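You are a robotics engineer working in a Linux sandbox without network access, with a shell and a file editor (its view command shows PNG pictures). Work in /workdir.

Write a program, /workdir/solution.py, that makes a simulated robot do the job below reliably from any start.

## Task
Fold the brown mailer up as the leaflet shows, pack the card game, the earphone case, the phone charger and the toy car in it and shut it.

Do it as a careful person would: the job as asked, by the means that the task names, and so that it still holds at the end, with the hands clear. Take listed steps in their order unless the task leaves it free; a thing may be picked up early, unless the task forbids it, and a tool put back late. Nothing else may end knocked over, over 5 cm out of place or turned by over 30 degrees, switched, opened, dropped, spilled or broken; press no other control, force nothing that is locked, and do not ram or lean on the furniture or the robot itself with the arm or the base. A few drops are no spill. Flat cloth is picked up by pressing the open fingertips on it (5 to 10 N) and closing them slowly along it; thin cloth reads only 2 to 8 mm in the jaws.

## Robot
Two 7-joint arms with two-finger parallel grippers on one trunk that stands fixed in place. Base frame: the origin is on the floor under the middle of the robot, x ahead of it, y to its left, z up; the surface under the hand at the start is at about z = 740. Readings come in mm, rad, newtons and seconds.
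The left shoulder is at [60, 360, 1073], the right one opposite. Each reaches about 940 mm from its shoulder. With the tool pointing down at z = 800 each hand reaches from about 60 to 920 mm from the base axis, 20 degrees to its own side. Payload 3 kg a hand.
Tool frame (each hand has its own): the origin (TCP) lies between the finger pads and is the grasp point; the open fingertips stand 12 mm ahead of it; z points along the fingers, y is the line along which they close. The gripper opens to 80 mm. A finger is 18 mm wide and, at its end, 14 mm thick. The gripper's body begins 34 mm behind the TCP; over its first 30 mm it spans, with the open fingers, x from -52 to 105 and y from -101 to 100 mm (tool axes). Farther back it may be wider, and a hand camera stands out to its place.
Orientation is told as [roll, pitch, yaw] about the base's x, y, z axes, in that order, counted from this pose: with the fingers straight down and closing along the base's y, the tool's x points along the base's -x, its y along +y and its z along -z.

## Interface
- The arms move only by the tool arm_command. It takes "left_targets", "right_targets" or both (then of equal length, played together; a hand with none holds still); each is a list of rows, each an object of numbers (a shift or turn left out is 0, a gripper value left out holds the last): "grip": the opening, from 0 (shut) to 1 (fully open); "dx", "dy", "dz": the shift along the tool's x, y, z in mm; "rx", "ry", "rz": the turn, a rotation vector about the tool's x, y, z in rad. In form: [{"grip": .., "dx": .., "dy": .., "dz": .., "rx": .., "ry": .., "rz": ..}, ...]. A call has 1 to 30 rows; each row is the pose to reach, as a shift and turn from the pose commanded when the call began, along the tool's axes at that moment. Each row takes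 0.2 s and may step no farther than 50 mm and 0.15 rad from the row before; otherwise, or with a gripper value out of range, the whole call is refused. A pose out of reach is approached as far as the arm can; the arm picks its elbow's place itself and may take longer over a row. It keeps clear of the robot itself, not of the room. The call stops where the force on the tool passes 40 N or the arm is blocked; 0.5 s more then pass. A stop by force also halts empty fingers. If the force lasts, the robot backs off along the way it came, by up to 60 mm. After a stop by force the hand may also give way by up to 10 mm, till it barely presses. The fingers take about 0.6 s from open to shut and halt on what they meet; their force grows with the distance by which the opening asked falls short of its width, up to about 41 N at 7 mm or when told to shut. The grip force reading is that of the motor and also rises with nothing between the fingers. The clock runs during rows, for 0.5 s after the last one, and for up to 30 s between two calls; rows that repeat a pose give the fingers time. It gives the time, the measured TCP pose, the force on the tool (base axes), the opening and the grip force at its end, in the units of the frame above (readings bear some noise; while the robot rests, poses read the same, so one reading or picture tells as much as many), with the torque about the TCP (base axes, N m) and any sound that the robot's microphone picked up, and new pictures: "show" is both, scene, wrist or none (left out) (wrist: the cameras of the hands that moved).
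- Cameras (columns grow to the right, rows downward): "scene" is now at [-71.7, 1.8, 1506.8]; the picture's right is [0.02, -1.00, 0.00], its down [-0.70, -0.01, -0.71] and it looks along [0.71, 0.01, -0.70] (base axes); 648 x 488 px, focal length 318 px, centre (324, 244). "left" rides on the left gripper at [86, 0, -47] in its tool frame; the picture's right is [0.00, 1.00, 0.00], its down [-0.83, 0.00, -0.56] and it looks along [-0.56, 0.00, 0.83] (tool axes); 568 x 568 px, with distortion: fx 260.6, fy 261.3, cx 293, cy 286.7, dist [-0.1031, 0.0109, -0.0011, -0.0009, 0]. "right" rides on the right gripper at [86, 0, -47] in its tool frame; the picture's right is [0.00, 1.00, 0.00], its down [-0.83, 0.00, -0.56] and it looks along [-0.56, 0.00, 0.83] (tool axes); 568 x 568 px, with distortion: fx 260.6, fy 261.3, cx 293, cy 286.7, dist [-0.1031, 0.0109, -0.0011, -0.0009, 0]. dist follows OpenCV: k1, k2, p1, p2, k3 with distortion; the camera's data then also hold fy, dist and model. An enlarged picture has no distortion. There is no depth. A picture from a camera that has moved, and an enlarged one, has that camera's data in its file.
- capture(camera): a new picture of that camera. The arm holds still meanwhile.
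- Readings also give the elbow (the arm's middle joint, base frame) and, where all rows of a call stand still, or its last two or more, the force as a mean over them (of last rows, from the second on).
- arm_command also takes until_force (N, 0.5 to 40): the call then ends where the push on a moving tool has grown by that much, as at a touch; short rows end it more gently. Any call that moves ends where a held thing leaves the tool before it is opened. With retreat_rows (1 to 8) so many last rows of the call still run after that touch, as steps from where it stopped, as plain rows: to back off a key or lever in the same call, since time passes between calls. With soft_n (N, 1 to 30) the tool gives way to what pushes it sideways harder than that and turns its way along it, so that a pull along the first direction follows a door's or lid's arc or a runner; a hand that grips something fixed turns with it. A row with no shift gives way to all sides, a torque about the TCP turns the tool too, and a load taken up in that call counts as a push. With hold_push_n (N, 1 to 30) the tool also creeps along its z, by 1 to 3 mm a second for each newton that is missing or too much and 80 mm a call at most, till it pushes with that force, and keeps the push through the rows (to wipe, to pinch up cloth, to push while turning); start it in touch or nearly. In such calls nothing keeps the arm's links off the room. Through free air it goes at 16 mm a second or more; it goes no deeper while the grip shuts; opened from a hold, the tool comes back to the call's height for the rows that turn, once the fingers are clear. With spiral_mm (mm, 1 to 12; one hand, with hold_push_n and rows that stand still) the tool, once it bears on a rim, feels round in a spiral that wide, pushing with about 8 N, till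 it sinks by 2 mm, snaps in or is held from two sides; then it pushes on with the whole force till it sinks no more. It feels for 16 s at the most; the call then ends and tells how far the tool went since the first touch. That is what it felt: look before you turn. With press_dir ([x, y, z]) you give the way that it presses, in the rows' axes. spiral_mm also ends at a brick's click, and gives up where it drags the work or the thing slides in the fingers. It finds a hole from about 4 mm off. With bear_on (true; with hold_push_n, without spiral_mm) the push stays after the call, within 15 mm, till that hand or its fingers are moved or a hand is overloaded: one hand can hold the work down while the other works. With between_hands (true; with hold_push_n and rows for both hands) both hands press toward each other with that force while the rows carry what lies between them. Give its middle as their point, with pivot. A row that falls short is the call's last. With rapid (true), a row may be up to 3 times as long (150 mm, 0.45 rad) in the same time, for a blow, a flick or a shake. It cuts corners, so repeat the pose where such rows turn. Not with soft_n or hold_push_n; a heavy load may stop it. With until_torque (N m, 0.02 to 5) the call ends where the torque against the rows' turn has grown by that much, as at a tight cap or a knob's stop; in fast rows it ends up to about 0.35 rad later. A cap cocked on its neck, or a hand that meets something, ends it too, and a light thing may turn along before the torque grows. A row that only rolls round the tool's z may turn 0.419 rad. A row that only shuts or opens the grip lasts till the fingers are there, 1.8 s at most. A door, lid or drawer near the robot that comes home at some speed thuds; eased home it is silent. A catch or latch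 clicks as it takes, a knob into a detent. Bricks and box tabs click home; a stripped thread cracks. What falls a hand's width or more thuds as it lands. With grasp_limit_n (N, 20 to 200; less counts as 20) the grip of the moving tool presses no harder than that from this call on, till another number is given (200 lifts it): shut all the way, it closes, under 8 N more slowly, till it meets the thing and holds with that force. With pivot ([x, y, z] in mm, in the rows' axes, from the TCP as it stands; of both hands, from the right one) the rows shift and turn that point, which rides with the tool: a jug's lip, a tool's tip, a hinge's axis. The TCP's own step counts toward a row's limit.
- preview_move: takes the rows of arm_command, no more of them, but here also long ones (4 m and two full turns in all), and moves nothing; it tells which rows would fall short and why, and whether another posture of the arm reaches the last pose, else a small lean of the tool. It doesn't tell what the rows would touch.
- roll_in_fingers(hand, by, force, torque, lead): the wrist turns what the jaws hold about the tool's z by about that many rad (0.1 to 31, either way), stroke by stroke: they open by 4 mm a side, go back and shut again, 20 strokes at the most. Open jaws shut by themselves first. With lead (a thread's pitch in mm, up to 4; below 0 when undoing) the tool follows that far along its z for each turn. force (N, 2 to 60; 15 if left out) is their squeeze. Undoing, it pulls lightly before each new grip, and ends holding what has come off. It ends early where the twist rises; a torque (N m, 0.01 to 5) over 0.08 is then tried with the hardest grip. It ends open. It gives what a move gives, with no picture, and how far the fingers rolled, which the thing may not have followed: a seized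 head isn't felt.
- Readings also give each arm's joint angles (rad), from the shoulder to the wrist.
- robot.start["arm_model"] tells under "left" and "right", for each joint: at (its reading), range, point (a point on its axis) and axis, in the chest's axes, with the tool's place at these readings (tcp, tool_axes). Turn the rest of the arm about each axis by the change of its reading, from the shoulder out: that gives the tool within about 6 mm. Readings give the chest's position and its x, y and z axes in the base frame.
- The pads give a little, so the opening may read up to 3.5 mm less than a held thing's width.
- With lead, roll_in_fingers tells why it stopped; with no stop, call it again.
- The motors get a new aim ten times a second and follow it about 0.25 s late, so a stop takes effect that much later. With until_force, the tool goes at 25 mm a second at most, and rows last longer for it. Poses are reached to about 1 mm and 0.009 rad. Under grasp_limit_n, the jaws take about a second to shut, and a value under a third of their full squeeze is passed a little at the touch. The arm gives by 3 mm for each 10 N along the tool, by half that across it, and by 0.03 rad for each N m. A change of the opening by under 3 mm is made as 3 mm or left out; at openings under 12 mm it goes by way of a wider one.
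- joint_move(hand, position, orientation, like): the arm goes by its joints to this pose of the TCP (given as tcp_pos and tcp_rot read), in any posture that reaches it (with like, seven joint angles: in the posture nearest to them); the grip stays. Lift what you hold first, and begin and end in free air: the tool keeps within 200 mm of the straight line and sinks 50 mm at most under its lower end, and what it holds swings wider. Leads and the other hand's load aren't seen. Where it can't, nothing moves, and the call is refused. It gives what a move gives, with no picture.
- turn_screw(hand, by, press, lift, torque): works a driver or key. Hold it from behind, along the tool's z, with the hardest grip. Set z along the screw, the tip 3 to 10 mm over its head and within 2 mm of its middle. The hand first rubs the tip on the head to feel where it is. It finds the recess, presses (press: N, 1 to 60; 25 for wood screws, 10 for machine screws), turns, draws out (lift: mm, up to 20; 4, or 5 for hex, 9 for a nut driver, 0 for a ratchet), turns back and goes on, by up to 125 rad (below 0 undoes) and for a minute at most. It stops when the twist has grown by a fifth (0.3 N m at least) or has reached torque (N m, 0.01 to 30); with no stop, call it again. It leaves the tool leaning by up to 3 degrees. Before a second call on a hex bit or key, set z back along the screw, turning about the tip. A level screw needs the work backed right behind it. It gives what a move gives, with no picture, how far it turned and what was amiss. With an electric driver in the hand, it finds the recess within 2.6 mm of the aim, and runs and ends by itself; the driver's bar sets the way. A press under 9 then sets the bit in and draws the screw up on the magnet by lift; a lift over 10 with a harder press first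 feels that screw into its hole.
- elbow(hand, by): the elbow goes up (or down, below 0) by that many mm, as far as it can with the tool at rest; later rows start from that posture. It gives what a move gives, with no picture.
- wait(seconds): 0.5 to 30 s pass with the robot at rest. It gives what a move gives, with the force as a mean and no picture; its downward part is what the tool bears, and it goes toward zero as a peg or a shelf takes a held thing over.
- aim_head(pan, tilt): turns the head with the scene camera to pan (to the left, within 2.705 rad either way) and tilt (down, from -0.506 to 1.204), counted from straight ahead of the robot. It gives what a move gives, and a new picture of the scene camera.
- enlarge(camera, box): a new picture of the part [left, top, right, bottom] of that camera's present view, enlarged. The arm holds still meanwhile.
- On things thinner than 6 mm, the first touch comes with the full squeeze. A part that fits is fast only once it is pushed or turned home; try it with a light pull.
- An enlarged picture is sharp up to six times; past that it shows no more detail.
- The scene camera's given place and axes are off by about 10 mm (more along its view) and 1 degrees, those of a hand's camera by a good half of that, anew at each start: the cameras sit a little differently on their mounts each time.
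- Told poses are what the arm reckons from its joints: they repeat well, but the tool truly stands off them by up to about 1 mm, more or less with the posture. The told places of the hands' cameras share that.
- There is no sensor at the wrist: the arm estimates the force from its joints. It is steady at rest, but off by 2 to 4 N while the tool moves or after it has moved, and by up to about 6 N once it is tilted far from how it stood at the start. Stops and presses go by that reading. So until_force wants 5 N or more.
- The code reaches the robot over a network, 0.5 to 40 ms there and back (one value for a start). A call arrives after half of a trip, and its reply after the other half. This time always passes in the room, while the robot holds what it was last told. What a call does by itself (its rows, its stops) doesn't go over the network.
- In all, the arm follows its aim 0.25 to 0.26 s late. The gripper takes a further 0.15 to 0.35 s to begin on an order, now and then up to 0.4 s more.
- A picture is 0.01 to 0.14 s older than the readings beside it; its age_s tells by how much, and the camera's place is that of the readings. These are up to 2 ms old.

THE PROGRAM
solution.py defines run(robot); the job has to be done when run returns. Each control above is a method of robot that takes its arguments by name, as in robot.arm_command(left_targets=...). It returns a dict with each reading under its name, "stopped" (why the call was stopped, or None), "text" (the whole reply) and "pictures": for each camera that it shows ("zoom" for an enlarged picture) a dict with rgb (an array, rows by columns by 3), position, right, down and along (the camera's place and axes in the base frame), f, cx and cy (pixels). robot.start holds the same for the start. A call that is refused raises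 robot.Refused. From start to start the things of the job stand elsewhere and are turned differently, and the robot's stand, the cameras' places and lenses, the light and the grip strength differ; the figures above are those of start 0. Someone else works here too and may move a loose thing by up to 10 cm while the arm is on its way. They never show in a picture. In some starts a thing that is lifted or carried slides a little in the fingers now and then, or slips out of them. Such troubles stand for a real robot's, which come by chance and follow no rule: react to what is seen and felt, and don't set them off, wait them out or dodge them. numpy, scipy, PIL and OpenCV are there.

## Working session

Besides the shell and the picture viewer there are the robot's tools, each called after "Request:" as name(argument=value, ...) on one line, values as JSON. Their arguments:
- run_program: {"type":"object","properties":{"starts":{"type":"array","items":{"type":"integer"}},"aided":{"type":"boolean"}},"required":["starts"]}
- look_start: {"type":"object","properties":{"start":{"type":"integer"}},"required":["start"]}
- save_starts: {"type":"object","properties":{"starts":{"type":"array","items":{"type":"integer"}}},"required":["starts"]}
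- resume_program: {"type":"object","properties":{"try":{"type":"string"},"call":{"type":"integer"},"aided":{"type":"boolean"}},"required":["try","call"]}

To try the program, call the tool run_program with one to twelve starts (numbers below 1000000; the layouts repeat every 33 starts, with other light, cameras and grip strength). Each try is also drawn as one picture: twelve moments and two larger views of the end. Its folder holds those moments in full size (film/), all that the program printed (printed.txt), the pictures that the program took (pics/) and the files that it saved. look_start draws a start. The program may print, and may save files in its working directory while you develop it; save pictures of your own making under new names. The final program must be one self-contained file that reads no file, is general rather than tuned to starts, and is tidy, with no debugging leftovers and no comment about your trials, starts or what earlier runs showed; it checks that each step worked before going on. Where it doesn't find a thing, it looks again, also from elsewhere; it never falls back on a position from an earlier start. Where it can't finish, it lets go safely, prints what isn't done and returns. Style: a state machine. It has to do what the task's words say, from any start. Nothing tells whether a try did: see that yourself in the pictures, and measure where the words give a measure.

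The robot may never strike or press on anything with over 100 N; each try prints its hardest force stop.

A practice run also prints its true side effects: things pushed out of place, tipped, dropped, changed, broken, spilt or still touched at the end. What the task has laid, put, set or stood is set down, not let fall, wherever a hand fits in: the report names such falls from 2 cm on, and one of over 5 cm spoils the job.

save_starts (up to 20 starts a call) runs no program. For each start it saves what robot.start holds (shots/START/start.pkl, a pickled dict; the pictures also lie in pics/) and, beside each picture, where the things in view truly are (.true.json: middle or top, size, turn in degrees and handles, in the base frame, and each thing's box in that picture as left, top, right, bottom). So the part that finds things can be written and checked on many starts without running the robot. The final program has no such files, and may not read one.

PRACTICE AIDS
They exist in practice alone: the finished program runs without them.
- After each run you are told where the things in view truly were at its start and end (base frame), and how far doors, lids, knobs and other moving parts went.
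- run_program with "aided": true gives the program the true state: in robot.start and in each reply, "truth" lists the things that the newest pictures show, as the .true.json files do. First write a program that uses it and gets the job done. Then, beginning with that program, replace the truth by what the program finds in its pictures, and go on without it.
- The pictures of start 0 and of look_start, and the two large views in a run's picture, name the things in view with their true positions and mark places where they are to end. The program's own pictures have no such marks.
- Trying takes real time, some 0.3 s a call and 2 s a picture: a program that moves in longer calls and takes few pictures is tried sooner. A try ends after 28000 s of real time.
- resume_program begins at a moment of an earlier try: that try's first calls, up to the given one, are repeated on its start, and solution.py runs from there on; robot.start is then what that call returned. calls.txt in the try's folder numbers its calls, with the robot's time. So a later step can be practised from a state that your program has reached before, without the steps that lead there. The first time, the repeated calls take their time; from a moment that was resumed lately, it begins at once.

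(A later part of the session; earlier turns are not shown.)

```bash
cd /workdir && cat src/c_arms.py src/z_dev.py mk.py lg.sh
```

```text
# ---------------------------------------------------------------- poses

Pose = namedtuple("Pose", "position axes gap")
POINTING_DOWN = np.diag([-1.0, 1.0, -1.0])
TIP, CAMERA_EDGE, FAR_EDGE = (0, 0, 12), (9, 0, 12), (-9, 0, 12)


def tool(yaw=0.0, lean_x=0.0, lean_y=0.0):
    """Tool axes. At yaw 0 the camera is toward -x and the jaws close along y; the hand leans toward +x and +y."""
    return turn(-lean_y, lean_x) @ turn(z=yaw) @ POINTING_DOWN


def pose(at, axes, gap=None, point=TIP):
    """The pose that brings a point of the tool to a place."""
    return Pose(vec(*at) - axes @ vec(*point), axes, gap)


def sided(side, at, yaw, out=0.0, back=0.0, gap=None, point=TIP):
    """A pose as given for the right side, mirrored for the left."""
    axes = tool(90 + side * (yaw - 90), side * out, back)
    return pose(vec(*at) * (side, 1, 1), axes, gap, vec(*point) * (1, side, 1))


def shifted(p, x=0.0, y=0.0, z=0.0):
    return p._replace(position=p.position + (x, y, z))


def drawn_back(p, distance):
    return shifted(p, *-distance * p.axes[:, 2])


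def swung(p, centre, x=0.0, y=0.0, z=0.0):
    rotation = turn(x, y, z)
    return Pose(rotation @ (p.position - centre) + centre, rotation @ p.axes, p.gap)


def opened(p, gap):
    return p._replace(gap=gap)


def from_frame(p, place):
    """A pose in a thing's frame as one in the base frame."""
    return shifted(swung(p, np.zeros(3), z=place[2]), place[0], place[1], TABLE_Z)


def to_frame(p, place):
    return swung(shifted(p, -place[0], -place[1], -TABLE_Z), np.zeros(3), z=-place[2])


def rotation_between(a, b):
    return Rotation.from_matrix(a.axes.T @ b.axes).as_rotvec()


# ---------------------------------------------------------------- the arms

class Arms:
    """Moves the hands along poses that are given in the frame at self.place."""

    ROW_TURN, CALL_ROWS, CALL_TURN = 0.13, 30, 2.9

    def __init__(self, robot):
        self.robot, self.reading = robot, robot.start
        self.place = vec(0, 0, 0)
        self.aim = {side: self.measured(side) for side in HAND}
        self.clicks = 0

    def measured(self, side):
        axes = Rotation.from_euler("xyz", self.reading[f"{HAND[side]}_tcp_rot"]).as_matrix() @ POINTING_DOWN
        return Pose(vec(*self.reading[f"{HAND[side]}_tcp_pos"]), axes, None)

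    def here(self, side, gap=None):
        return opened(to_frame(self.aim[side], self.place), gap)

    def follow(self, poses, route, step):
        """Takes the frame along a route of places, with hands that ride in it, as far as they get."""
        ways = {side: [to_frame(from_frame(p, place), self.place) for place in route] for side, p in poses.items()}
        self.place = route[-max(self.move(ways, step, may_stop=True), 1)]

    def gap(self, side):
        return self.reading[f"{HAND[side]}_finger_gap"]

    def holds(self, side):
        return self.reading[f"{HAND[side]}_grasp_force"] > 12

    def wait(self, seconds):
        self.reading = self.robot.wait(seconds=seconds)

    def is_twisted(self, side):
        _, shoulder, upper_arm, _, forearm, *_ = self.reading[f"{HAND[side]}_joint angles"]
        return shoulder < -0.3 or not -0.35 < upper_arm < 1.3 or abs(forearm) > 1

    def untwist(self, side, target):
        """Goes to a pose in the base frame by the joints, so that the elbow is up and the wrist is not flipped."""
        x, y = target.position[:2] - SHOULDER[side][:2]
        bearing = float(side * np.arctan2(y, x))
        self.reading = self.robot.joint_move(
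            hand=HAND[side], position=target.position.tolist(), like=[bearing - 0.3, 0.3, 0.3, 2.1, 0, 1, bearing - 1.6],
            orientation=Rotation.from_matrix(target.axes @ POINTING_DOWN).as_euler("xyz").tolist())
        self.aim[side] = self.measured(side)

    def move(self, ways, step=40.0, may_stop=False, **options):
        """Plays a list of poses for each hand named, in rows of at most `step` mm (one number, or one for each pose).

        Where a stop is allowed for, by may_stop or until_force, it returns how many poses were not reached.
        After another stop by force it takes up both hands' ways again, more slowly.
        """
        length = max(map(len, ways.values()))
        ways = {side: [from_frame(p, self.place) for p in way + way[-1:] * (length - len(way))]
                for side, way in ways.items()}
        steps, before, jolts = np.resize(step, length), dict(self.aim), 0
        while len(steps):
            rows, reached = self.rows(ways, steps)
            stopped, done = self.send(rows, options)
            ways = {side: way[reached[done]:] for side, way in ways.items()}
            steps = steps[reached[done]:]
            if stopped and (may_stop or "until_force" in options):
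                return max(len(steps), 1)
            if stopped == "fell short":
                raise FellShort("a hand did not reach its pose")
            if stopped and "left the tool" not in stopped:
                jolts += 1
                if jolts > 2:
                    raise StepFailed(f"a hand keeps being {stopped}")
                ways = {side: ways.get(side, [before[side]] * len(steps)) for side in HAND}
                steps = np.minimum(steps / 2, 8)
        return 0

    def rows(self, ways, steps):
        """The rows of the next call, and how many poses of the ways are reached after each number of rows."""
        rows, reached, last = [], [0], dict(self.aim)
        for number, step in enumerate(steps):
            legs = {side: (way[number].position - last[side].position, rotation_between(last[side], way[number]))
                    for side, way in ways.items()}
            count = int(np.ceil(max(max(np.linalg.norm(shift) / step, np.linalg.norm(spin) / self.ROW_TURN, 1)
                                    for shift, spin in legs.values()) - 1e-6))
            for part in np.arange(1, count + 1) / count:
                row = {side: Pose(last[side].position + part * shift, last[side].axes @ turn(*np.degrees(part * spin)),
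                                  ways[side][number].gap) for side, (shift, spin) in legs.items()}
                if len(rows) == self.CALL_ROWS or any(
                        np.linalg.norm(rotation_between(self.aim[side], row[side])) > self.CALL_TURN for side in row):
                    return rows, reached
                rows.append(row)
                reached.append(number + (part == 1))
            last = rows[-1]
        return rows, reached

    def send(self, rows, options):
        """One call. Returns why it stopped, if it did, and how many of its rows are done."""
        targets = {}
        for side in rows[0]:
            begin, listed = self.aim[side], []
            for row in rows:
                numbers = np.r_[begin.axes.T @ (row[side].position - begin.position), rotation_between(begin, row[side])]
                listed.append(dict(zip(("dx", "dy", "dz", "rx", "ry", "rz"), map(float, numbers))))
                if row[side].gap is not None:
                    listed[-1]["grip"] = float(np.clip(row[side].gap / 80, 0, 1))
            targets[f"{HAND[side]}_targets"] = listed
        self.reading = self.robot.arm_command(**targets, **options)
        lines = self.reading["text"].splitlines()
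        self.clicks += sum(line.count("click") for line in lines if line.startswith("heard"))
        stopped = self.reading["stopped"] and next((line for line in lines if line.startswith("stopped")), "stopped")
        overloaded = "passed its limit" in (stopped or "")
        for side in HAND:
            wanted, found = rows[-1].get(side, self.aim[side]), self.measured(side)
            miss = max(np.linalg.norm(found.position - wanted.position), 150 * np.linalg.norm(rotation_between(found, wanted)))
            unloaded = np.linalg.norm(self.reading[f"{HAND[side]}_wrist_force"]) < 5
            astray = miss > (3 if unloaded else 22)
            self.aim[side] = found if astray or overloaded or (stopped and side in rows[-1]) else wanted
            stopped = stopped or ("fell short" if astray and miss > 15 else None)
        at_row = re.search(r"stopped in row (\d+)", stopped or "")
        return stopped, int(at_row.group(1)) - 1 if at_row else len(rows)



# ================================================================ development only
import time as _time, pickle as _pickle, base64 as _b64, traceback as _tb
np.set_printoptions(precision=1, suppress=True, linewidth=250)
DEV = dict(stop=None, override=False, resume=None, zoom=True)
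_NAMES = {"front wall": "front", "back wall": "back", "lid": "lid", "tuck flap": "tuck"}
for _n in HAND.values():
    _NAMES.update({f"{_n} outer wall": f"{_n} wall", f"{_n} wall top": f"{_n} top", f"{_n} inner wall": f"{_n} inner wall",
                   f"{_n} front ear": f"{_n} front ear", f"{_n} back ear": f"{_n} back ear", f"{_n} lid wing": f"{_n} wing"})
def _short(n): return n if " " not in n else n[0].upper() + "".join(w[:2] for w in n.split()[1:])
def log(*a, f="log.txt"):
    with open(f, "a") as o: print(*a, file=o)
class _Halt(BaseException): pass
class Spy:
    def __init__(s, robot):
        s.r, s.start, s.Refused, s.n, s.things, s.t, s.aided = robot, robot.start, robot.Refused, 0, {}, robot.start["time"], "truth" in robot.start
    def __getattr__(s, name):
        def call(**k):
            r = getattr(s.r, name)(**k); s.n += 1; s.t = r.get("time", s.t)
            if name in ("capture", "enlarge", "aim_head"):
                for t in r.get("truth", []): s.things[t["name"]] = t
            else:
                extra = [l[:230].split(" (the readings")[0] for l in r["text"].split("\n") if l and "by as much as was asked" not in l and not l.startswith(("left_", "right_", "time:", "chest ", "head ", "stops so far", "left joints allow", "right joints allow"))]
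                if extra: log("      TXT", s.n, extra)
                log(s.n, "%.1f" % s.t, *[f"{h[0]} {np.array(r[h+'_tcp_pos'])} F{np.array(r[h+'_wrist_force']).round()} g{r[h+'_finger_gap']:.0f} q{np.array(r.get(h+'_joint angles', []))}" for h in HAND.values()], f="moves.txt")
            return r
        return call
    def mailer(s):
        st = {_NAMES[n[13:]]: t["now"] for n, t in s.things.items() if n[13:] in _NAMES}
        m = s.things.get("brown mailer")
        if m: st.update(x=m["centre"][0], y=m["centre"][1], yaw=m["yaw"], tilt=m.get("tilt", 0))
        return st
def _show(st):
    done = lambda k, v: ("ear" in k or "wall" in k or "top" in k) and 79 < v < 100 or k in ("front", "back") and 88.5 < v < 91.5
    return " ".join("%s=%.0f" % (_short(k), v) for k, v in sorted(st.items()) if abs(v) > 2.5 and not done(k, v))
def _zoom(job, tag):
    spy = job.robot
    if not DEV["zoom"] or job.mailer is None: return
    if not hasattr(job, "scene"): job.scene = View(job.cameras["scene"], spy.capture(camera="scene")["pictures"]["scene"])
    u, v = job.scene.project(vec(*job.middle(), 800)) + job.scene.centre
    spy.enlarge(camera="scene", box=[int(u - 100), int(v - 75), int(u + 100), int(v + 75)])
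    if tag: log("   ", tag, "#%d t%.0f" % (spy.n, spy.t), "g%.0f/%.0f" % (job.arms.gap(LEFT), job.arms.gap(RIGHT)), _show(spy.mailer()))
class DevJob(Job):
    def measure(s, views):
        before, other_shapes, t = dict(s.mailer), s.other_shapes, _time.process_time(); ok = Job.measure(s, views); t = _time.process_time() - t
        _zoom(s, ""); tr = s.robot.mailer(); F = fit(MAILER, s.mailer, views, dict(x=1), (3,))
        err = {k: wrap(s.mailer.get(k, 0) - v) for k, v in tr.items() if k != "tilt"}
        log("    look #%d t%.0f" % (s.robot.n, s.robot.t), "ok" if ok else "LOST", "%.2f" % F.share, "cpu%.1f" % t, _show(tr or s.mailer), "| ERR", *["%.1f" % err.get(k, 0) for k in ("x", "y", "yaw")], _show({k: v for k, v in err.items() if abs(v) > 4}))
        log(_b64.b64encode(_pickle.dumps((s.robot.n, before, s.loose, other_shapes, tr, {k: vars(c) for k, c in s.cameras.items()}))).decode(), f="looks.txt")
        if tr.get("tilt", 0) > 25: raise _Halt()
        if DEV["override"] and tr and (not ok or max(abs(err.get(k, 0)) for k in ("x", "y", "yaw")) > 3.5 or max(abs(err.get(k, 0)) for k in ("front", "back", "lid")) > 7):
            log("    OVERRIDE"); tr.pop("tilt", 0); s.mailer.update({k: v for k, v in tr.items() if k in s.mailer or abs(v) > 3}); s.arms.place = place_of(s.mailer); return True
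        return ok
    def carry(s, station): log("    station", station, "tray", s.tray); Job.carry(s, station)
    def let_go(s): log("    FAILED", _tb.format_exc().splitlines()[-1][:300]); _zoom(s, "failed"); Job.let_go(s)
def _state(name):
    def state(s):
        keep = {k: v for k, v in vars(s).items() if k not in ("robot", "arms", "cameras", "scene", "survey", "seen")}
        log(s.robot.n, name, _b64.b64encode(_pickle.dumps((name, keep, {k: vars(c) for k, c in s.cameras.items()}, s.arms.place))).decode(), f="states.txt")
        log(name.upper(), len(s.packed) or "", "#%d t%.0f" % (s.robot.n, s.robot.t), *(["edge", s.edge * (1, 57), "tray", s.tray] if name == "align" else []))
        if name == DEV["stop"]: raise _Halt()
        return getattr(Job, name)(s)
    return state
for _n in Job.TO_DO: setattr(DevJob, _n, _state(_n))
def _watched(f):
    def g(arms, *a, **k):
        r = f(arms, *a, **k)
        if isinstance(arms, Arms): _zoom(_JOB[0], f.__name__)
        return r
    return g
for _n in ("leave_ear", "latch_side", "fork_wings", "push_wings", "clamp_wings", "fold_tuck", "lower_lid"): globals()[_n] = _watched(globals()[_n])
_JOB = [None]; _spot = spot
def spot(item, view, area, light=1.0):
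    s = _JOB[0]; f = _spot(item, view, area, light); p = f and f.place; t = s.robot.things.get(item.name)
    if t and light < 1: t = dict(t, centre=into_frame(vec(*t["centre"]), place_of(s.mailer)).round().tolist() + t["centre"][2:], yaw=round(t["yaw"] - s.mailer["yaw"]))
    tp = t and vec(*t["centre"][:2], t["yaw"] + 90 * (item.name == "card game"))
    log("    spot #%d" % s.robot.n, item.name, p, *["SIDE"] * bool(f and f.height > f.width), t and (t["centre"], t["yaw"], t.get("tilt")), *(["ERR", into_frame(p, tp), "%.0f" % (wrap(2 * (p[2] - tp[2])) / 2)] if t and f else []))
    return f
def run(robot):
    job = _JOB[0] = DevJob(Spy(robot))
    if DEV["resume"]:
        job.robot.n, blob = min(DEV["resume"].items(), key=lambda kv: np.abs(np.subtract(kv[0], np.r_[robot.start["left_tcp_pos"], robot.start["right_tcp_pos"]])).sum())[1]; name, keep, cams, job.arms.place = _pickle.loads(_b64.b64decode(blob)); vars(job).update(keep)
        for k, c in cams.items(): vars(job.cameras[k]).update(c)
        job.survey = lambda: DEV.get("as", name)
    try: job.run()
    except _Halt: print("halted")
    except Exception: log(_tb.format_exc()); print(_tb.format_exc()[-600:])
"""mk.py final | mk.py [stop=state] [override=0] [resume=RUN:CALL] -> solution.py"""
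import sys,glob,time
src=''.join(open(f).read() for f in sorted(glob.glob('/workdir/src/[a-f]_*.py')))
if sys.argv[1:]!=['final']:
    src+=open('/workdir/src/z_dev.py').read()
    for a in sys.argv[1:]:
        k,v=a.split('=')
        if k=='resume':
            from mv import moves
            R={}
            for one in v.split(','):
                run,call=one.split(':'); l=[l.split() for l in open(f'/workdir/runs/{run}/states.txt') if l.split()[0]==call][-1]
                m=[m for m in moves(run) if m['n']<=int(call)][-1]; R[tuple(m['left']['p'].tolist()+m['right']['p'].tolist())]=(int(call),l[2])
            src+=f'DEV["resume"]={R!r}\n'
        else: src+=f'DEV["{k}"]={int(v) if v.isdigit() else repr(v)}\n'
open('/workdir/solution.py','w').write(src); compile(src,'s','exec'); print(len(src.splitlines()),'lines',time.ctime())
#!/bin/bash
# lg.sh RUN START [width]
grep -v "TXT [0-9]* \['stops so far[^']*'\]$" /workdir/runs/$1_start$2/log.txt | sed 's/(the readings are from.*//; s/<run_path>.StepFailed: //; s/stops so far[^,]*, the hardest at//; s/the force on the tool passed its limit//; s/approached as far as the arm can//; s/(1 is at the shoulder)//' | cut -c1-${3:-200}
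```

Request:
resume_program(try="040_start1", call=209, aided=true)

```text
start 1: the program ran to its end; ended at 461 s after 43 calls; force stops 1, the hardest at 40 N; side effects: none; picture: runs/041_start1/film.png
truly, at the start (base frame, mm): brown mailer middle [601.0, 210.0, 741.0], turned -100.0 degrees; card game middle [588.0, -143.0, 753.0], turned 113.0 degrees; brown mailer inside top [605.0, 210.0, 743.0], turned -100.0 degrees; earphone case middle [627.0, -212.0, 755.0], turned -156.0 degrees; phone charger middle [714.0, -170.0, 755.0], turned -162.0 degrees; toy car middle [678.0, -95.0, 754.0], turned -146.0 degrees; lost property tray middle [653.0, -154.0, 748.0], turned 118.0 degrees; brown mailer front wall middle [517.0, 225.0, 741.0], turned to 0.0 degrees (shut 90.0, open 0.0); brown mailer right front ear middle [498.0, 112.0, 741.0], turned to -0.0 degrees (shut 90.0, open 0.0); brown mailer right outer wall middle [579.0, 90.0, 741.0], turned to -0.0 degrees (shut 90.0, open 0.0); brown mailer right wall top middle [573.0, 58.0, 741.0], turned to 0.0 degrees (shut 90.0, open 0.0); brown mailer left front ear middle [538.0, 338.0, 741.0], turned to -0.0 degrees (shut 90.0, open 0.0); brown mailer back wall middle [685.0, 195.0, 741.0], turned to -0.0 degrees (shut 90.0, open 0.0); brown mailer right inner wall middle [568.0, 26.0, 741.0], turned to 0.0 degrees (shut 90.0, open 0.0); brown mailer left outer wall middle [622.0, 331.0, 741.0], turned to -0.0 degrees (shut 90.0, open 0.0); brown mailer right back ear middle [663.0, 82.0, 741.0], turned to 0.0 degrees (shut 90.0, open 0.0)
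truly, at the end (base frame, mm): brown mailer middle [565.0, 173.0, 741.0], turned -89.0 degrees; brown mailer right wall top middle [566.0, 83.0, 800.0], turned to 83.1 degrees (shut 90.0, open 0.0); brown mailer left wall top middle [563.0, 263.0, 800.0], turned to 86.9 degrees (shut 90.0, open 0.0); brown mailer right lid wing middle [566.0, 95.0, 776.0], turned to 101.4 degrees (shut 90.0, open 0.0); brown mailer right outer wall middle [566.0, 79.0, 771.0], turned to 89.6 degrees (shut 90.0, open 0.0); brown mailer right inner wall middle [566.0, 87.0, 772.0], turned to 96.1 degrees (shut 90.0, open 0.0); brown mailer left lid wing middle [564.0, 250.0, 776.0], turned to 103.2 degrees (shut 90.0, open 0.0); brown mailer left outer wall middle [563.0, 267.0, 771.0], turned to 89.5 degrees (shut 90.0, open 0.0); brown mailer left inner wall middle [563.0, 259.0, 771.0], turned to 92.4 degrees (shut 90.0, open 0.0); brown mailer right front ear middle [534.0, 82.0, 769.0], turned to 89.5 degrees (shut 90.0, open 0.0); brown mailer lid middle [565.0, 173.0, 797.0], turned to 91.3 degrees (shut 90.0, open 0.0); brown mailer back wall middle [621.0, 174.0, 771.0], turned to 91.1 degrees (shut 90.0, open 0.0); brown mailer front wall middle [508.0, 172.0, 770.0], turned to 89.3 degrees (shut 90.0, open 0.0); brown mailer tuck flap middle [511.0, 172.0, 769.0], turned to 88.3 degrees (shut 90.0, open 0.0); lost property tray middle [653.0, -153.0, 748.0], turned 118.0 degrees
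truly, parts that move: brown mailer front wall turns from 90 (shut) to 0 (open) degrees: 0 at the start, 0 to 141.3 on the way, 89.3 at the end; brown mailer right front ear turns from 90 (shut) to 0 (open) degrees: -0 at the start, -13.5 to 172 on the way, 89.5 at the end; brown mailer right outer wall turns from 90 (shut) to 0 (open) degrees: -0 at the start, -0 to 89.9 on the way, 89.6 at the end; brown mailer right wall top turns from 90 (shut) to 0 (open) degrees: 0 at the start, 0 to 87.6 on the way, 83.1 at the end; brown mailer left front ear turns from 90 (shut) to 0 (open) degrees: -0 at the start, -13.5 to 172 on the way, 89.5 at the end; brown mailer back wall turns from 90 (shut) to 0 (open) degrees: -0 at the start, -0 to 158.2 on the way, 91.1 at the end; brown mailer right inner wall turns from 90 (shut) to 0 (open) degrees: 0 at the start, 0 to 108.2 on the way, 96.1 at the end; brown mailer left outer wall turns from 90 (shut) to 0 (open) degrees: -0 at the start, -0.7 to 90.1 on the way, 89.5 at the end
The mailer is folded, packed and shut.
```

```bash
cd /workdir && ./lg.sh 041 1 220; cat runs/041_start1/printed.txt; ls runs/041_start1
```

```text
WINGS 4 #212 t385
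    station [570.2 171.2 -89.7] tray [ 650. -152.  120.]
      TXT 215 ['stopped in row 10 (right hand): the held thing left the tool; the commanded pose is now the measured one']
      TXT 216 ['stopped in row 3 (left hand): the held thing left the tool; the commanded pose is now the measured one']
    fork_wings #220 t397 g36/36 Lwi=22 Rwi=20 x=568 y=172 yaw=-90
    look #225 t400 ok 0.97 cpu0.1 Lwi=22 lid=-9 Rwi=20 x=568 y=172 yaw=-90 | ERR -0.2 0.6 0.4 Linwa=6 Lto=-5
    push_wings #229 t410 g0/0 Lwi=62 lid=-9 Rwi=60 x=567 y=173 yaw=-90
    look #234 t414 ok 0.99 cpu0.1 Lwi=62 lid=-11 Rwi=60 x=567 y=173 yaw=-90 | ERR -0.8 1.0 0.5 Linwa=6 Lto=-5 Lwi=-5
SHUT 4 #234 t414
    clamp_wings #237 t422 g6/7 Lwi=172 lid=-12 Rwi=172 x=564 y=173 yaw=-90
    fold_tuck #244 t440 g62/38 Lwi=103 Rwi=102 tuck=109 x=568 y=172 yaw=-88
      TXT 247 ['stopped in row 3 (right hand): the held thing left the tool; the commanded pose is now the measured one']
    lower_lid #250 t455 g70/64 Lwi=103 lid=91 Rwi=102 tuck=88 x=565 y=173 yaw=-89
    look #255 t460 ok 0.98 cpu0.5 Lwi=103 lid=91 Rwi=101 tuck=88 x=565 y=173 yaw=-89 | ERR -0.7 1.1 0.2 Linwa=6 Lto=-5
PRESS 4 #255 t460
The mailer is folded, packed and shut.
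calls.txt
film
film.png
log.txt
looks.txt
moves.txt
pics
printed.txt
solution.py
states.txt
```

View /workdir/runs/041_start1/film.png

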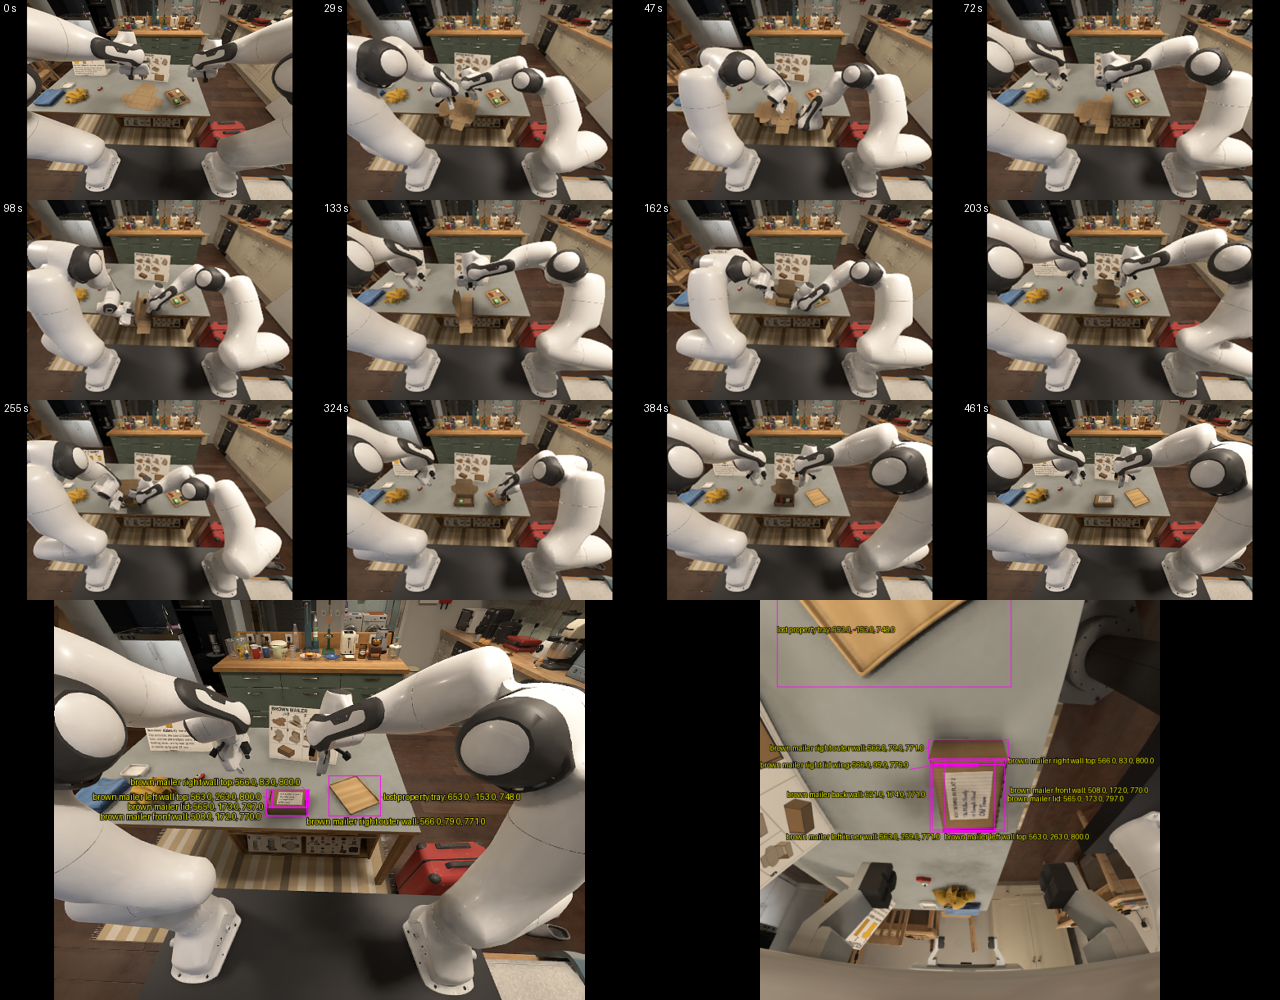

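```bash
cd /workdir && cp -r src src_042 && python mk.py
```

```text
1674 lines Sun Jan  3 13:21:47 2027
```

Request:
run_program(starts=[0,3,4,5,6,7,10,11,12,13,14,16], aided=true)

```text
start 0: the program ran to its end; ended at 433 s after 231 calls; force stops 0; side effects: none; picture: runs/042_start0/film.png
truly, at the start (base frame, mm): brown mailer middle [711.0, 263.0, 741.0], turned 32.0 degrees; card game middle [751.0, -189.0, 753.0], turned -34.0 degrees; brown mailer inside top [709.0, 267.0, 743.0], turned 32.0 degrees; earphone case middle [680.0, -152.0, 755.0], turned 57.0 degrees; phone charger middle [630.0, -234.0, 755.0], turned 51.0 degrees; toy car middle [701.0, -278.0, 754.0], turned 67.0 degrees; lost property tray middle [691.0, -215.0, 748.0], turned -29.0 degrees; brown mailer left back ear middle [569.0, 273.0, 741.0], turned to 0.0 degrees (shut 90.0, open 0.0); brown mailer left outer wall middle [608.0, 197.0, 741.0], turned to -0.0 degrees (shut 90.0, open 0.0); brown mailer left wall top middle [581.0, 180.0, 741.0], turned to 0.0 degrees (shut 90.0, open 0.0); brown mailer left lid wing middle [533.0, 352.0, 741.0], turned to 0.0 degrees (shut 90.0, open 0.0); brown mailer back wall middle [665.0, 336.0, 741.0], turned to -0.0 degrees (shut 90.0, open 0.0); brown mailer left inner wall middle [554.0, 163.0, 741.0], turned to 0.0 degrees (shut 90.0, open 0.0); brown mailer lid middle [620.0, 406.0, 741.0], turned to -0.0 degrees (shut 90.0, open 0.0); brown mailer left front ear middle [660.0, 131.0, 741.0], turned to -0.0 degrees (shut 90.0, open 0.0); brown mailer front wall middle [757.0, 191.0, 741.0], turned to 0.0 degrees (shut 90.0, open 0.0)
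truly, at the end (base frame, mm): brown mailer middle [584.0, 115.0, 741.0], turned -88.0 degrees; brown mailer right wall top middle [588.0, 25.0, 800.0], turned to 82.9 degrees (shut 90.0, open 0.0); brown mailer left wall top middle [581.0, 205.0, 800.0], turned to 82.1 degrees (shut 90.0, open 0.0); brown mailer right lid wing middle [588.0, 37.0, 776.0], turned to 101.6 degrees (shut 90.0, open 0.0); brown mailer right outer wall middle [588.0, 22.0, 771.0], turned to 89.6 degrees (shut 90.0, open 0.0); brown mailer right inner wall middle [588.0, 29.0, 772.0], turned to 96.3 degrees (shut 90.0, open 0.0); brown mailer right front ear middle [556.0, 24.0, 769.0], turned to 89.5 degrees (shut 90.0, open 0.0); brown mailer left lid wing middle [582.0, 192.0, 776.0], turned to 103.2 degrees (shut 90.0, open 0.0); brown mailer left outer wall middle [581.0, 208.0, 771.0], turned to 89.6 degrees (shut 90.0, open 0.0); brown mailer left inner wall middle [581.0, 201.0, 772.0], turned to 97.1 degrees (shut 90.0, open 0.0); brown mailer lid middle [585.0, 115.0, 797.0], turned to 91.5 degrees (shut 90.0, open 0.0); brown mailer front wall middle [528.0, 113.0, 770.0], turned to 89.4 degrees (shut 90.0, open 0.0); brown mailer tuck flap middle [531.0, 113.0, 769.0], turned to 88.0 degrees (shut 90.0, open 0.0); brown mailer back wall middle [640.0, 117.0, 771.0], turned to 90.9 degrees (shut 90.0, open 0.0); lost property tray middle [691.0, -215.0, 748.0], turned -29.0 degrees
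truly, parts that move: brown mailer left back ear turns from 90 (shut) to 0 (open) degrees: 0 at the start, -29.7 to 169.8 on the way, 89.5 at the end; brown mailer left outer wall turns from 90 (shut) to 0 (open) degrees: -0 at the start, -1.8 to 90.2 on the way, 89.6 at the end; brown mailer left wall top turns from 90 (shut) to 0 (open) degrees: 0 at the start, 0 to 85.7 on the way, 82.1 at the end; brown mailer left lid wing turns from 90 (shut) to 0 (open) degrees: 0 at the start, 0 to 172 on the way, 103.2 at the end; brown mailer back wall turns from 90 (shut) to 0 (open) degrees: -0 at the start, -0 to 148.6 on the way, 90.9 at the end; brown mailer left inner wall turns from 90 (shut) to 0 (open) degrees: 0 at the start, 0 to 111.4 on the way, 97.1 at the end; brown mailer lid turns from 90 (shut) to 0 (open) degrees: -0 at the start, -19.6 to 91.5 on the way, 91.5 at the end; brown mailer left front ear turns from 90 (shut) to 0 (open) degrees: -0 at the start, -13.5 to 172 on the way, 89.5 at the end
The mailer is folded, packed and shut.

start 3: the program ran to its end; ended at 461 s after 250 calls; force stops 0; side effects: none; picture: runs/042_start3/film.png
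truly, at the start (base frame, mm): brown mailer middle [608.0, 56.0, 741.0], turned 3.0 degrees; card game middle [704.0, -373.0, 753.0], turned -151.0 degrees; brown mailer inside top [608.0, 60.0, 743.0], turned 3.0 degrees; earphone case middle [769.0, -326.0, 755.0], turned -60.0 degrees; phone charger middle [717.0, -245.0, 755.0], turned -66.0 degrees; toy car middle [646.0, -288.0, 754.0], turned -50.0 degrees; brown mailer back wall middle [603.0, 142.0, 741.0], turned to -0.0 degrees (shut 90.0, open 0.0); brown mailer lid middle [598.0, 225.0, 741.0], turned to -0.0 degrees (shut 90.0, open 0.0); brown mailer left back ear middle [488.0, 133.0, 741.0], turned to 0.0 degrees (shut 90.0, open 0.0); brown mailer right back ear middle [718.0, 147.0, 741.0], turned to 0.0 degrees (shut 90.0, open 0.0); brown mailer left outer wall middle [486.0, 49.0, 741.0], turned to -0.0 degrees (shut 90.0, open 0.0); brown mailer right outer wall middle [730.0, 64.0, 741.0], turned to -0.0 degrees (shut 90.0, open 0.0); brown mailer front wall middle [613.0, -29.0, 741.0], turned to 0.0 degrees (shut 90.0, open 0.0); brown mailer left lid wing middle [495.0, 220.0, 741.0], turned to 0.0 degrees (shut 90.0, open 0.0); brown mailer right lid wing middle [701.0, 233.0, 741.0], turned to 0.0 degrees (shut 90.0, open 0.0); brown mailer left wall top middle [453.0, 47.0, 741.0], turned to -0.0 degrees (shut 90.0, open 0.0)
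truly, at the end (base frame, mm): brown mailer middle [560.0, 139.0, 741.0], turned -86.0 degrees; brown mailer right wall top middle [566.0, 49.0, 800.0], turned to 81.9 degrees (shut 90.0, open 0.0); brown mailer left wall top middle [553.0, 229.0, 800.0], turned to 84.3 degrees (shut 90.0, open 0.0); brown mailer right lid wing middle [566.0, 61.0, 776.0], turned to 101.4 degrees (shut 90.0, open 0.0); brown mailer right outer wall middle [567.0, 45.0, 771.0], turned to 89.6 degrees (shut 90.0, open 0.0); brown mailer right inner wall middle [566.0, 53.0, 772.0], turned to 97.3 degrees (shut 90.0, open 0.0); brown mailer left lid wing middle [555.0, 216.0, 776.0], turned to 103.2 degrees (shut 90.0, open 0.0); brown mailer left outer wall middle [553.0, 232.0, 771.0], turned to 89.5 degrees (shut 90.0, open 0.0); brown mailer left inner wall middle [554.0, 225.0, 772.0], turned to 95.0 degrees (shut 90.0, open 0.0); brown mailer right front ear middle [534.0, 47.0, 769.0], turned to 89.5 degrees (shut 90.0, open 0.0); brown mailer lid middle [560.0, 139.0, 797.0], turned to 91.3 degrees (shut 90.0, open 0.0); brown mailer front wall middle [503.0, 135.0, 770.0], turned to 89.3 degrees (shut 90.0, open 0.0); brown mailer tuck flap middle [506.0, 135.0, 769.0], turned to 88.2 degrees (shut 90.0, open 0.0); brown mailer back wall middle [616.0, 143.0, 771.0], turned to 91.1 degrees (shut 90.0, open 0.0); lost property tray middle [708.0, -307.0, 748.0], turned -146.0 degrees; toy boat middle [750.0, 600.0, 757.0], turned -20.0 degrees
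truly, parts that move: brown mailer back wall turns from 90 (shut) to 0 (open) degrees: -0 at the start, -0 to 151.8 on the way, 91.1 at the end; brown mailer lid turns from 90 (shut) to 0 (open) degrees: -0 at the start, -22.9 to 91.3 on the way, 91.3 at the end; brown mailer left back ear turns from 90 (shut) to 0 (open) degrees: 0 at the start, -42.6 to 172 on the way, 89.5 at the end; brown mailer right back ear turns from 90 (shut) to 0 (open) degrees: 0 at the start, -42.6 to 172 on the way, 89.5 at the end; brown mailer left outer wall turns from 90 (shut) to 0 (open) degrees: -0 at the start, -1.6 to 90.3 on the way, 89.5 at the end; brown mailer right outer wall turns from 90 (shut) to 0 (open) degrees: -0 at the start, -0 to 89.8 on the way, 89.6 at the end; brown mailer front wall turns from 90 (shut) to 0 (open) degrees: 0 at the start, 0 to 141.9 on the way, 89.3 at the end; brown mailer left lid wing turns from 90 (shut) to 0 (open) degrees: 0 at the start, 0 to 172 on the way, 103.2 at the end
Trouble with packing the four things: the toy car is not between the fingers
The mailer is folded, packed and shut.

start 4: the program ran to its end; ended at 432 s after 233 calls; force stops 2, the hardest at 40 N; side effects: none; picture: runs/042_start4/film.png
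truly, at the start (base frame, mm): brown mailer middle [656.0, 186.0, 741.0], turned 12.0 degrees; card game middle [642.0, -177.0, 753.0], turned 131.0 degrees; brown mailer inside top [655.0, 190.0, 743.0], turned 12.0 degrees; earphone case middle [701.0, -231.0, 755.0], turned -138.0 degrees; phone charger middle [770.0, -164.0, 755.0], turned -144.0 degrees; toy car middle [713.0, -103.0, 754.0], turned -128.0 degrees; brown mailer left back ear middle [527.0, 245.0, 741.0], turned to 0.0 degrees (shut 90.0, open 0.0); brown mailer left inner wall middle [473.0, 148.0, 741.0], turned to 0.0 degrees (shut 90.0, open 0.0); brown mailer left wall top middle [504.0, 154.0, 741.0], turned to 0.0 degrees (shut 90.0, open 0.0); brown mailer left outer wall middle [536.0, 161.0, 741.0], turned to -0.0 degrees (shut 90.0, open 0.0); brown mailer left lid wing middle [520.0, 332.0, 741.0], turned to 0.0 degrees (shut 90.0, open 0.0); brown mailer back wall middle [639.0, 270.0, 741.0], turned to -0.0 degrees (shut 90.0, open 0.0); brown mailer left front ear middle [561.0, 80.0, 741.0], turned to -0.0 degrees (shut 90.0, open 0.0); brown mailer lid middle [622.0, 352.0, 741.0], turned to -0.0 degrees (shut 90.0, open 0.0); lost property tray middle [707.0, -167.0, 748.0], turned 136.0 degrees; brown mailer front wall middle [673.0, 102.0, 741.0], turned to 0.0 degrees (shut 90.0, open 0.0)
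truly, at the end (base frame, mm): brown mailer middle [569.0, 165.0, 741.0], turned -91.0 degrees; brown mailer right wall top middle [568.0, 75.0, 800.0], turned to 81.9 degrees (shut 90.0, open 0.0); brown mailer left wall top middle [570.0, 256.0, 800.0], turned to 85.7 degrees (shut 90.0, open 0.0); brown mailer right lid wing middle [569.0, 87.0, 776.0], turned to 101.1 degrees (shut 90.0, open 0.0); brown mailer right outer wall middle [568.0, 72.0, 771.0], turned to 89.6 degrees (shut 90.0, open 0.0); brown mailer right inner wall middle [568.0, 79.0, 772.0], turned to 97.4 degrees (shut 90.0, open 0.0); brown mailer left lid wing middle [570.0, 242.0, 776.0], turned to 103.2 degrees (shut 90.0, open 0.0); brown mailer left outer wall middle [570.0, 259.0, 771.0], turned to 89.5 degrees (shut 90.0, open 0.0); brown mailer left inner wall middle [570.0, 252.0, 772.0], turned to 93.6 degrees (shut 90.0, open 0.0); brown mailer right front ear middle [536.0, 75.0, 769.0], turned to 89.5 degrees (shut 90.0, open 0.0); brown mailer lid middle [570.0, 165.0, 797.0], turned to 91.4 degrees (shut 90.0, open 0.0); brown mailer back wall middle [625.0, 165.0, 771.0], turned to 91.0 degrees (shut 90.0, open 0.0); brown mailer front wall middle [512.0, 166.0, 770.0], turned to 89.3 degrees (shut 90.0, open 0.0); brown mailer tuck flap middle [515.0, 166.0, 769.0], turned to 88.1 degrees (shut 90.0, open 0.0); lost property tray middle [707.0, -167.0, 748.0], turned 136.0 degrees
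truly, parts that move: brown mailer left back ear turns from 90 (shut) to 0 (open) degrees: 0 at the start, -54.5 to 172 on the way, 89.5 at the end; brown mailer left inner wall turns from 90 (shut) to 0 (open) degrees: 0 at the start, 0 to 104.7 on the way, 93.6 at the end; brown mailer left wall top turns from 90 (shut) to 0 (open) degrees: 0 at the start, 0 to 86.4 on the way, 85.7 at the end; brown mailer left outer wall turns from 90 (shut) to 0 (open) degrees: -0 at the start, -1 to 90 on the way, 89.5 at the end; brown mailer left lid wing turns from 90 (shut) to 0 (open) degrees: 0 at the start, 0 to 172 on the way, 103.2 at the end; brown mailer back wall turns from 90 (shut) to 0 (open) degrees: -0 at the start, -0 to 155.1 on the way, 91 at the end; brown mailer left front ear turns from 90 (shut) to 0 (open) degrees: -0 at the start, -13 to 172 on the way, 89.5 at the end; brown mailer lid turns from 90 (shut) to 0 (open) degrees: -0 at the start, -24.9 to 91.4 on the way, 91.4 at the end
The mailer is folded, packed and shut.

start 5: the program ran to its end; ended at 446 s after 249 calls; force stops 0; side effects: none; picture: runs/042_start5/film.png
truly, at the start (base frame, mm): brown mailer middle [606.0, 231.0, 741.0], turned -96.0 degrees; card game middle [690.0, -148.0, 753.0], turned -98.0 degrees; brown mailer inside top [610.0, 231.0, 743.0], turned -96.0 degrees; earphone case middle [691.0, -68.0, 755.0], turned -7.0 degrees; phone charger middle [595.0, -61.0, 755.0], turned -13.0 degrees; toy car middle [588.0, -144.0, 754.0], turned 3.0 degrees; lost property tray middle [639.0, -106.0, 748.0], turned -93.0 degrees; brown mailer front wall middle [521.0, 240.0, 741.0], turned to 0.0 degrees (shut 90.0, open 0.0); brown mailer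 left front ear middle [533.0, 354.0, 741.0], turned to -0.0 degrees (shut 90.0, open 0.0); brown mailer left outer wall middle [618.0, 353.0, 741.0], turned to -0.0 degrees (shut 90.0, open 0.0); brown mailer left wall top middle [621.0, 385.0, 741.0], turned to 0.0 degrees (shut 90.0, open 0.0); brown mailer left inner wall middle [624.0, 417.0, 741.0], turned to 0.0 degrees (shut 90.0, open 0.0); brown mailer right front ear middle [511.0, 125.0, 741.0], turned to -0.0 degrees (shut 90.0, open 0.0); brown mailer left back ear middle [701.0, 337.0, 741.0], turned to 0.0 degrees (shut 90.0, open 0.0); brown mailer back wall middle [691.0, 223.0, 741.0], turned to -0.0 degrees (shut 90.0, open 0.0); brown mailer right outer wall middle [594.0, 109.0, 741.0], turned to -0.0 degrees (shut 90.0, open 0.0)
truly, at the end (base frame, mm): brown mailer middle [568.0, 176.0, 741.0], turned -89.0 degrees; brown mailer right wall top middle [569.0, 86.0, 800.0], turned to 81.0 degrees (shut 90.0, open 0.0); brown mailer left wall top middle [567.0, 267.0, 800.0], turned to 84.2 degrees (shut 90.0, open 0.0); brown mailer right lid wing middle [570.0, 99.0, 776.0], turned to 101.3 degrees (shut 90.0, open 0.0); brown mailer right outer wall middle [569.0, 83.0, 771.0], turned to 89.6 degrees (shut 90.0, open 0.0); brown mailer left lid wing middle [567.0, 254.0, 776.0], turned to 103.2 degrees (shut 90.0, open 0.0); brown mailer right inner wall middle [569.0, 90.0, 772.0], turned to 98.2 degrees (shut 90.0, open 0.0); brown mailer left outer wall middle [567.0, 270.0, 771.0], turned to 89.5 degrees (shut 90.0, open 0.0); brown mailer left inner wall middle [567.0, 263.0, 772.0], turned to 95.1 degrees (shut 90.0, open 0.0); brown mailer right front ear middle [537.0, 86.0, 769.0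], turned to 89.5 degrees (shut 90.0, open 0.0); brown mailer lid middle [569.0, 176.0, 797.0], turned to 91.3 degrees (shut 90.0, open 0.0); brown mailer back wall middle [624.0, 177.0, 771.0], turned to 91.1 degrees (shut 90.0, open 0.0); brown mailer front wall middle [511.0, 176.0, 770.0], turned to 89.3 degrees (shut 90.0, open 0.0); brown mailer tuck flap middle [514.0, 176.0, 769.0], turned to 88.2 degrees (shut 90.0, open 0.0); lost property tray middle [639.0, -106.0, 748.0], turned -93.0 degrees
truly, parts that move: brown mailer front wall turns from 90 (shut) to 0 (open) degrees: 0 at the start, 0 to 141.7 on the way, 89.3 at the end; brown mailer left front ear turns from 90 (shut) to 0 (open) degrees: -0 at the start, -14.5 to 172 on the way, 89.5 at the end; brown mailer left outer wall turns from 90 (shut) to 0 (open) degrees: -0 at the start, -1.5 to 90.4 on the way, 89.5 at the end; brown mailer left wall top turns from 90 (shut) to 0 (open) degrees: 0 at the start, 0 to 85.2 on the way, 84.2 at the end; brown mailer left inner wall turns from 90 (shut) to 0 (open) degrees: 0 at the start, 0 to 107.8 on the way, 95.1 at the end; brown mailer right front ear turns from 90 (shut) to 0 (open) degrees: -0 at the start, -14.5 to 172 on the way, 89.5 at the end; brown mailer left back ear turns from 90 (shut) to 0 (open) degrees: 0 at the start, -46.3 to 172 on the way, 89.5 at the end; brown mailer back wall turns from 90 (shut) to 0 (open) degrees: -0 at the start, -0 to 152.7 on the way, 91.1 at the end
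The mailer is folded, packed and shut.

start 6: the program ran to its end; ended at 420 s after 221 calls; force stops 0; side effects: none; picture: runs/042_start6/film.png
truly, at the start (base frame, mm): brown mailer middle [687.0, 45.0, 741.0], turned 35.0 degrees; card game middle [777.0, -242.0, 753.0], turned -46.0 degrees; brown mailer inside top [685.0, 48.0, 743.0], turned 35.0 degrees; earphone case middle [715.0, -190.0, 755.0], turned 45.0 degrees; phone charger middle [649.0, -260.0, 755.0], turned 39.0 degrees; toy car middle [709.0, -318.0, 754.0], turned 55.0 degrees; brown mailer lid middle [590.0, 184.0, 741.0], turned to -0.0 degrees (shut 90.0, open 0.0); brown mailer back wall middle [638.0, 115.0, 741.0], turned to -0.0 degrees (shut 90.0, open 0.0); brown mailer left lid wing middle [505.0, 126.0, 741.0], turned to 0.0 degrees (shut 90.0, open 0.0); brown mailer left back ear middle [545.0, 48.0, 741.0], turned to 0.0 degrees (shut 90.0, open 0.0); brown mailer right lid wing middle [674.0, 244.0, 741.0], turned to 0.0 degrees (shut 90.0, open 0.0); brown mailer tuck flap middle [544.0, 250.0, 741.0], turned to -0.0 degrees (shut 90.0, open 0.0); brown mailer right back ear middle [733.0, 180.0, 741.0], turned to 0.0 degrees (shut 90.0, open 0.0); brown mailer left outer wall middle [586.0, -25.0, 741.0], turned to -0.0 degrees (shut 90.0, open 0.0); brown mailer right outer wall middle [787.0, 115.0, 741.0], turned to -0.0 degrees (shut 90.0, open 0.0); brown mailer left wall top middle [560.0, -44.0, 741.0], turned to 0.0 degrees (shut 90.0, open 0.0)
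truly, at the end (base frame, mm): brown mailer middle [554.0, 167.0, 741.0], turned -86.0 degrees; brown mailer right wall top middle [561.0, 77.0, 800.0], turned to 81.3 degrees (shut 90.0, open 0.0); brown mailer left wall top middle [547.0, 257.0, 800.0], turned to 83.2 degrees (shut 90.0, open 0.0); brown mailer right lid wing middle [560.0, 90.0, 776.0], turned to 101.3 degrees (shut 90.0, open 0.0); brown mailer right outer wall middle [561.0, 74.0, 771.0], turned to 89.6 degrees (shut 90.0, open 0.0); brown mailer right inner wall middle [560.0, 81.0, 772.0], turned to 97.9 degrees (shut 90.0, open 0.0); brown mailer left lid wing middle [548.0, 244.0, 776.0], turned to 103.2 degrees (shut 90.0, open 0.0); brown mailer left outer wall middle [546.0, 261.0, 771.0], turned to 89.6 degrees (shut 90.0, open 0.0); brown mailer left inner wall middle [547.0, 253.0, 772.0], turned to 96.0 degrees (shut 90.0, open 0.0); brown mailer right front ear middle [529.0, 75.0, 769.0], turned to 89.5 degrees (shut 90.0, open 0.0); brown mailer lid middle [554.0, 167.0, 797.0], turned to 91.4 degrees (shut 90.0, open 0.0); brown mailer front wall middle [497.0, 163.0, 770.0], turned to 89.3 degrees (shut 90.0, open 0.0); brown mailer tuck flap middle [500.0, 163.0, 769.0], turned to 88.2 degrees (shut 90.0, open 0.0); brown mailer back wall middle [609.0, 172.0, 771.0], turned to 91.0 degrees (shut 90.0, open 0.0); lost property tray middle [712.0, -254.0, 748.0], turned -41.0 degrees; toy boat middle [800.0, 600.0, 757.0], turned -20.0 degrees
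truly, parts that move: brown mailer lid turns from 90 (shut) to 0 (open) degrees: -0 at the start, -18.6 to 91.4 on the way, 91.4 at the end; brown mailer back wall turns from 90 (shut) to 0 (open) degrees: -0 at the start, -0 to 149.5 on the way, 91 at the end; brown mailer left lid wing turns from 90 (shut) to 0 (open) degrees: 0 at the start, 0 to 172 on the way, 103.2 at the end; brown mailer left back ear turns from 90 (shut) to 0 (open) degrees: 0 at the start, -33.2 to 169.9 on the way, 89.5 at the end; brown mailer right lid wing turns from 90 (shut) to 0 (open) degrees: 0 at the start, -0.4 to 172 on the way, 101.3 at the end; brown mailer tuck flap turns from 90 (shut) to 0 (open) degrees: -0 at the start, -1.2 to 108.2 on the way, 88.2 at the end; brown mailer right back ear turns from 90 (shut) to 0 (open) degrees: 0 at the start, -33.2 to 172 on the way, 89.5 at the end; brown mailer left outer wall turns from 90 (shut) to 0 (open) degrees: -0 at the start, -1.8 to 90.2 on the way, 89.6 at the end
The mailer is folded, packed and shut.

start 7: the program ran to its end; ended at 924 s after 405 calls; force stops 1, the hardest at 40 N; side effects: lost tray was pushed out of place; picture: runs/042_start7/film.png
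truly, at the start (base frame, mm): brown mailer middle [697.0, 344.0, 741.0], turned -26.0 degrees; card game middle [753.0, 79.0, 753.0], turned 71.0 degrees; brown mailer inside top [698.0, 347.0, 743.0], turned -26.0 degrees; earphone case middle [735.0, 1.0, 755.0], turned 162.0 degrees; phone charger middle [827.0, -27.0, 755.0], turned 156.0 degrees; toy car middle [852.0, 53.0, 754.0], turned 172.0 degrees; brown mailer left front ear middle [556.0, 319.0, 741.0], turned to -0.0 degrees (shut 90.0, open 0.0); brown mailer left wall top middle [558.0, 412.0, 741.0], turned to -0.0 degrees (shut 90.0, open 0.0); brown mailer left inner wall middle [529.0, 426.0, 741.0], turned to -0.0 degrees (shut 90.0, open 0.0); brown mailer left outer wall middle [587.0, 398.0, 741.0], turned to -0.0 degrees (shut 90.0, open 0.0); brown mailer front wall middle [659.0, 267.0, 741.0], turned to 0.0 degrees (shut 90.0, open 0.0); brown mailer left back ear middle [631.0, 470.0, 741.0], turned to 0.0 degrees (shut 90.0, open 0.0); brown mailer back wall middle [735.0, 421.0, 741.0], turned to -0.0 degrees (shut 90.0, open 0.0); brown mailer right front ear middle [763.0, 218.0, 741.0], turned to -0.0 degrees (shut 90.0, open 0.0); lost property tray middle [793.0, 27.0, 748.0], turned 76.0 degrees; brown mailer left lid wing middle [679.0, 542.0, 741.0], turned to 0.0 degrees (shut 90.0, open 0.0)
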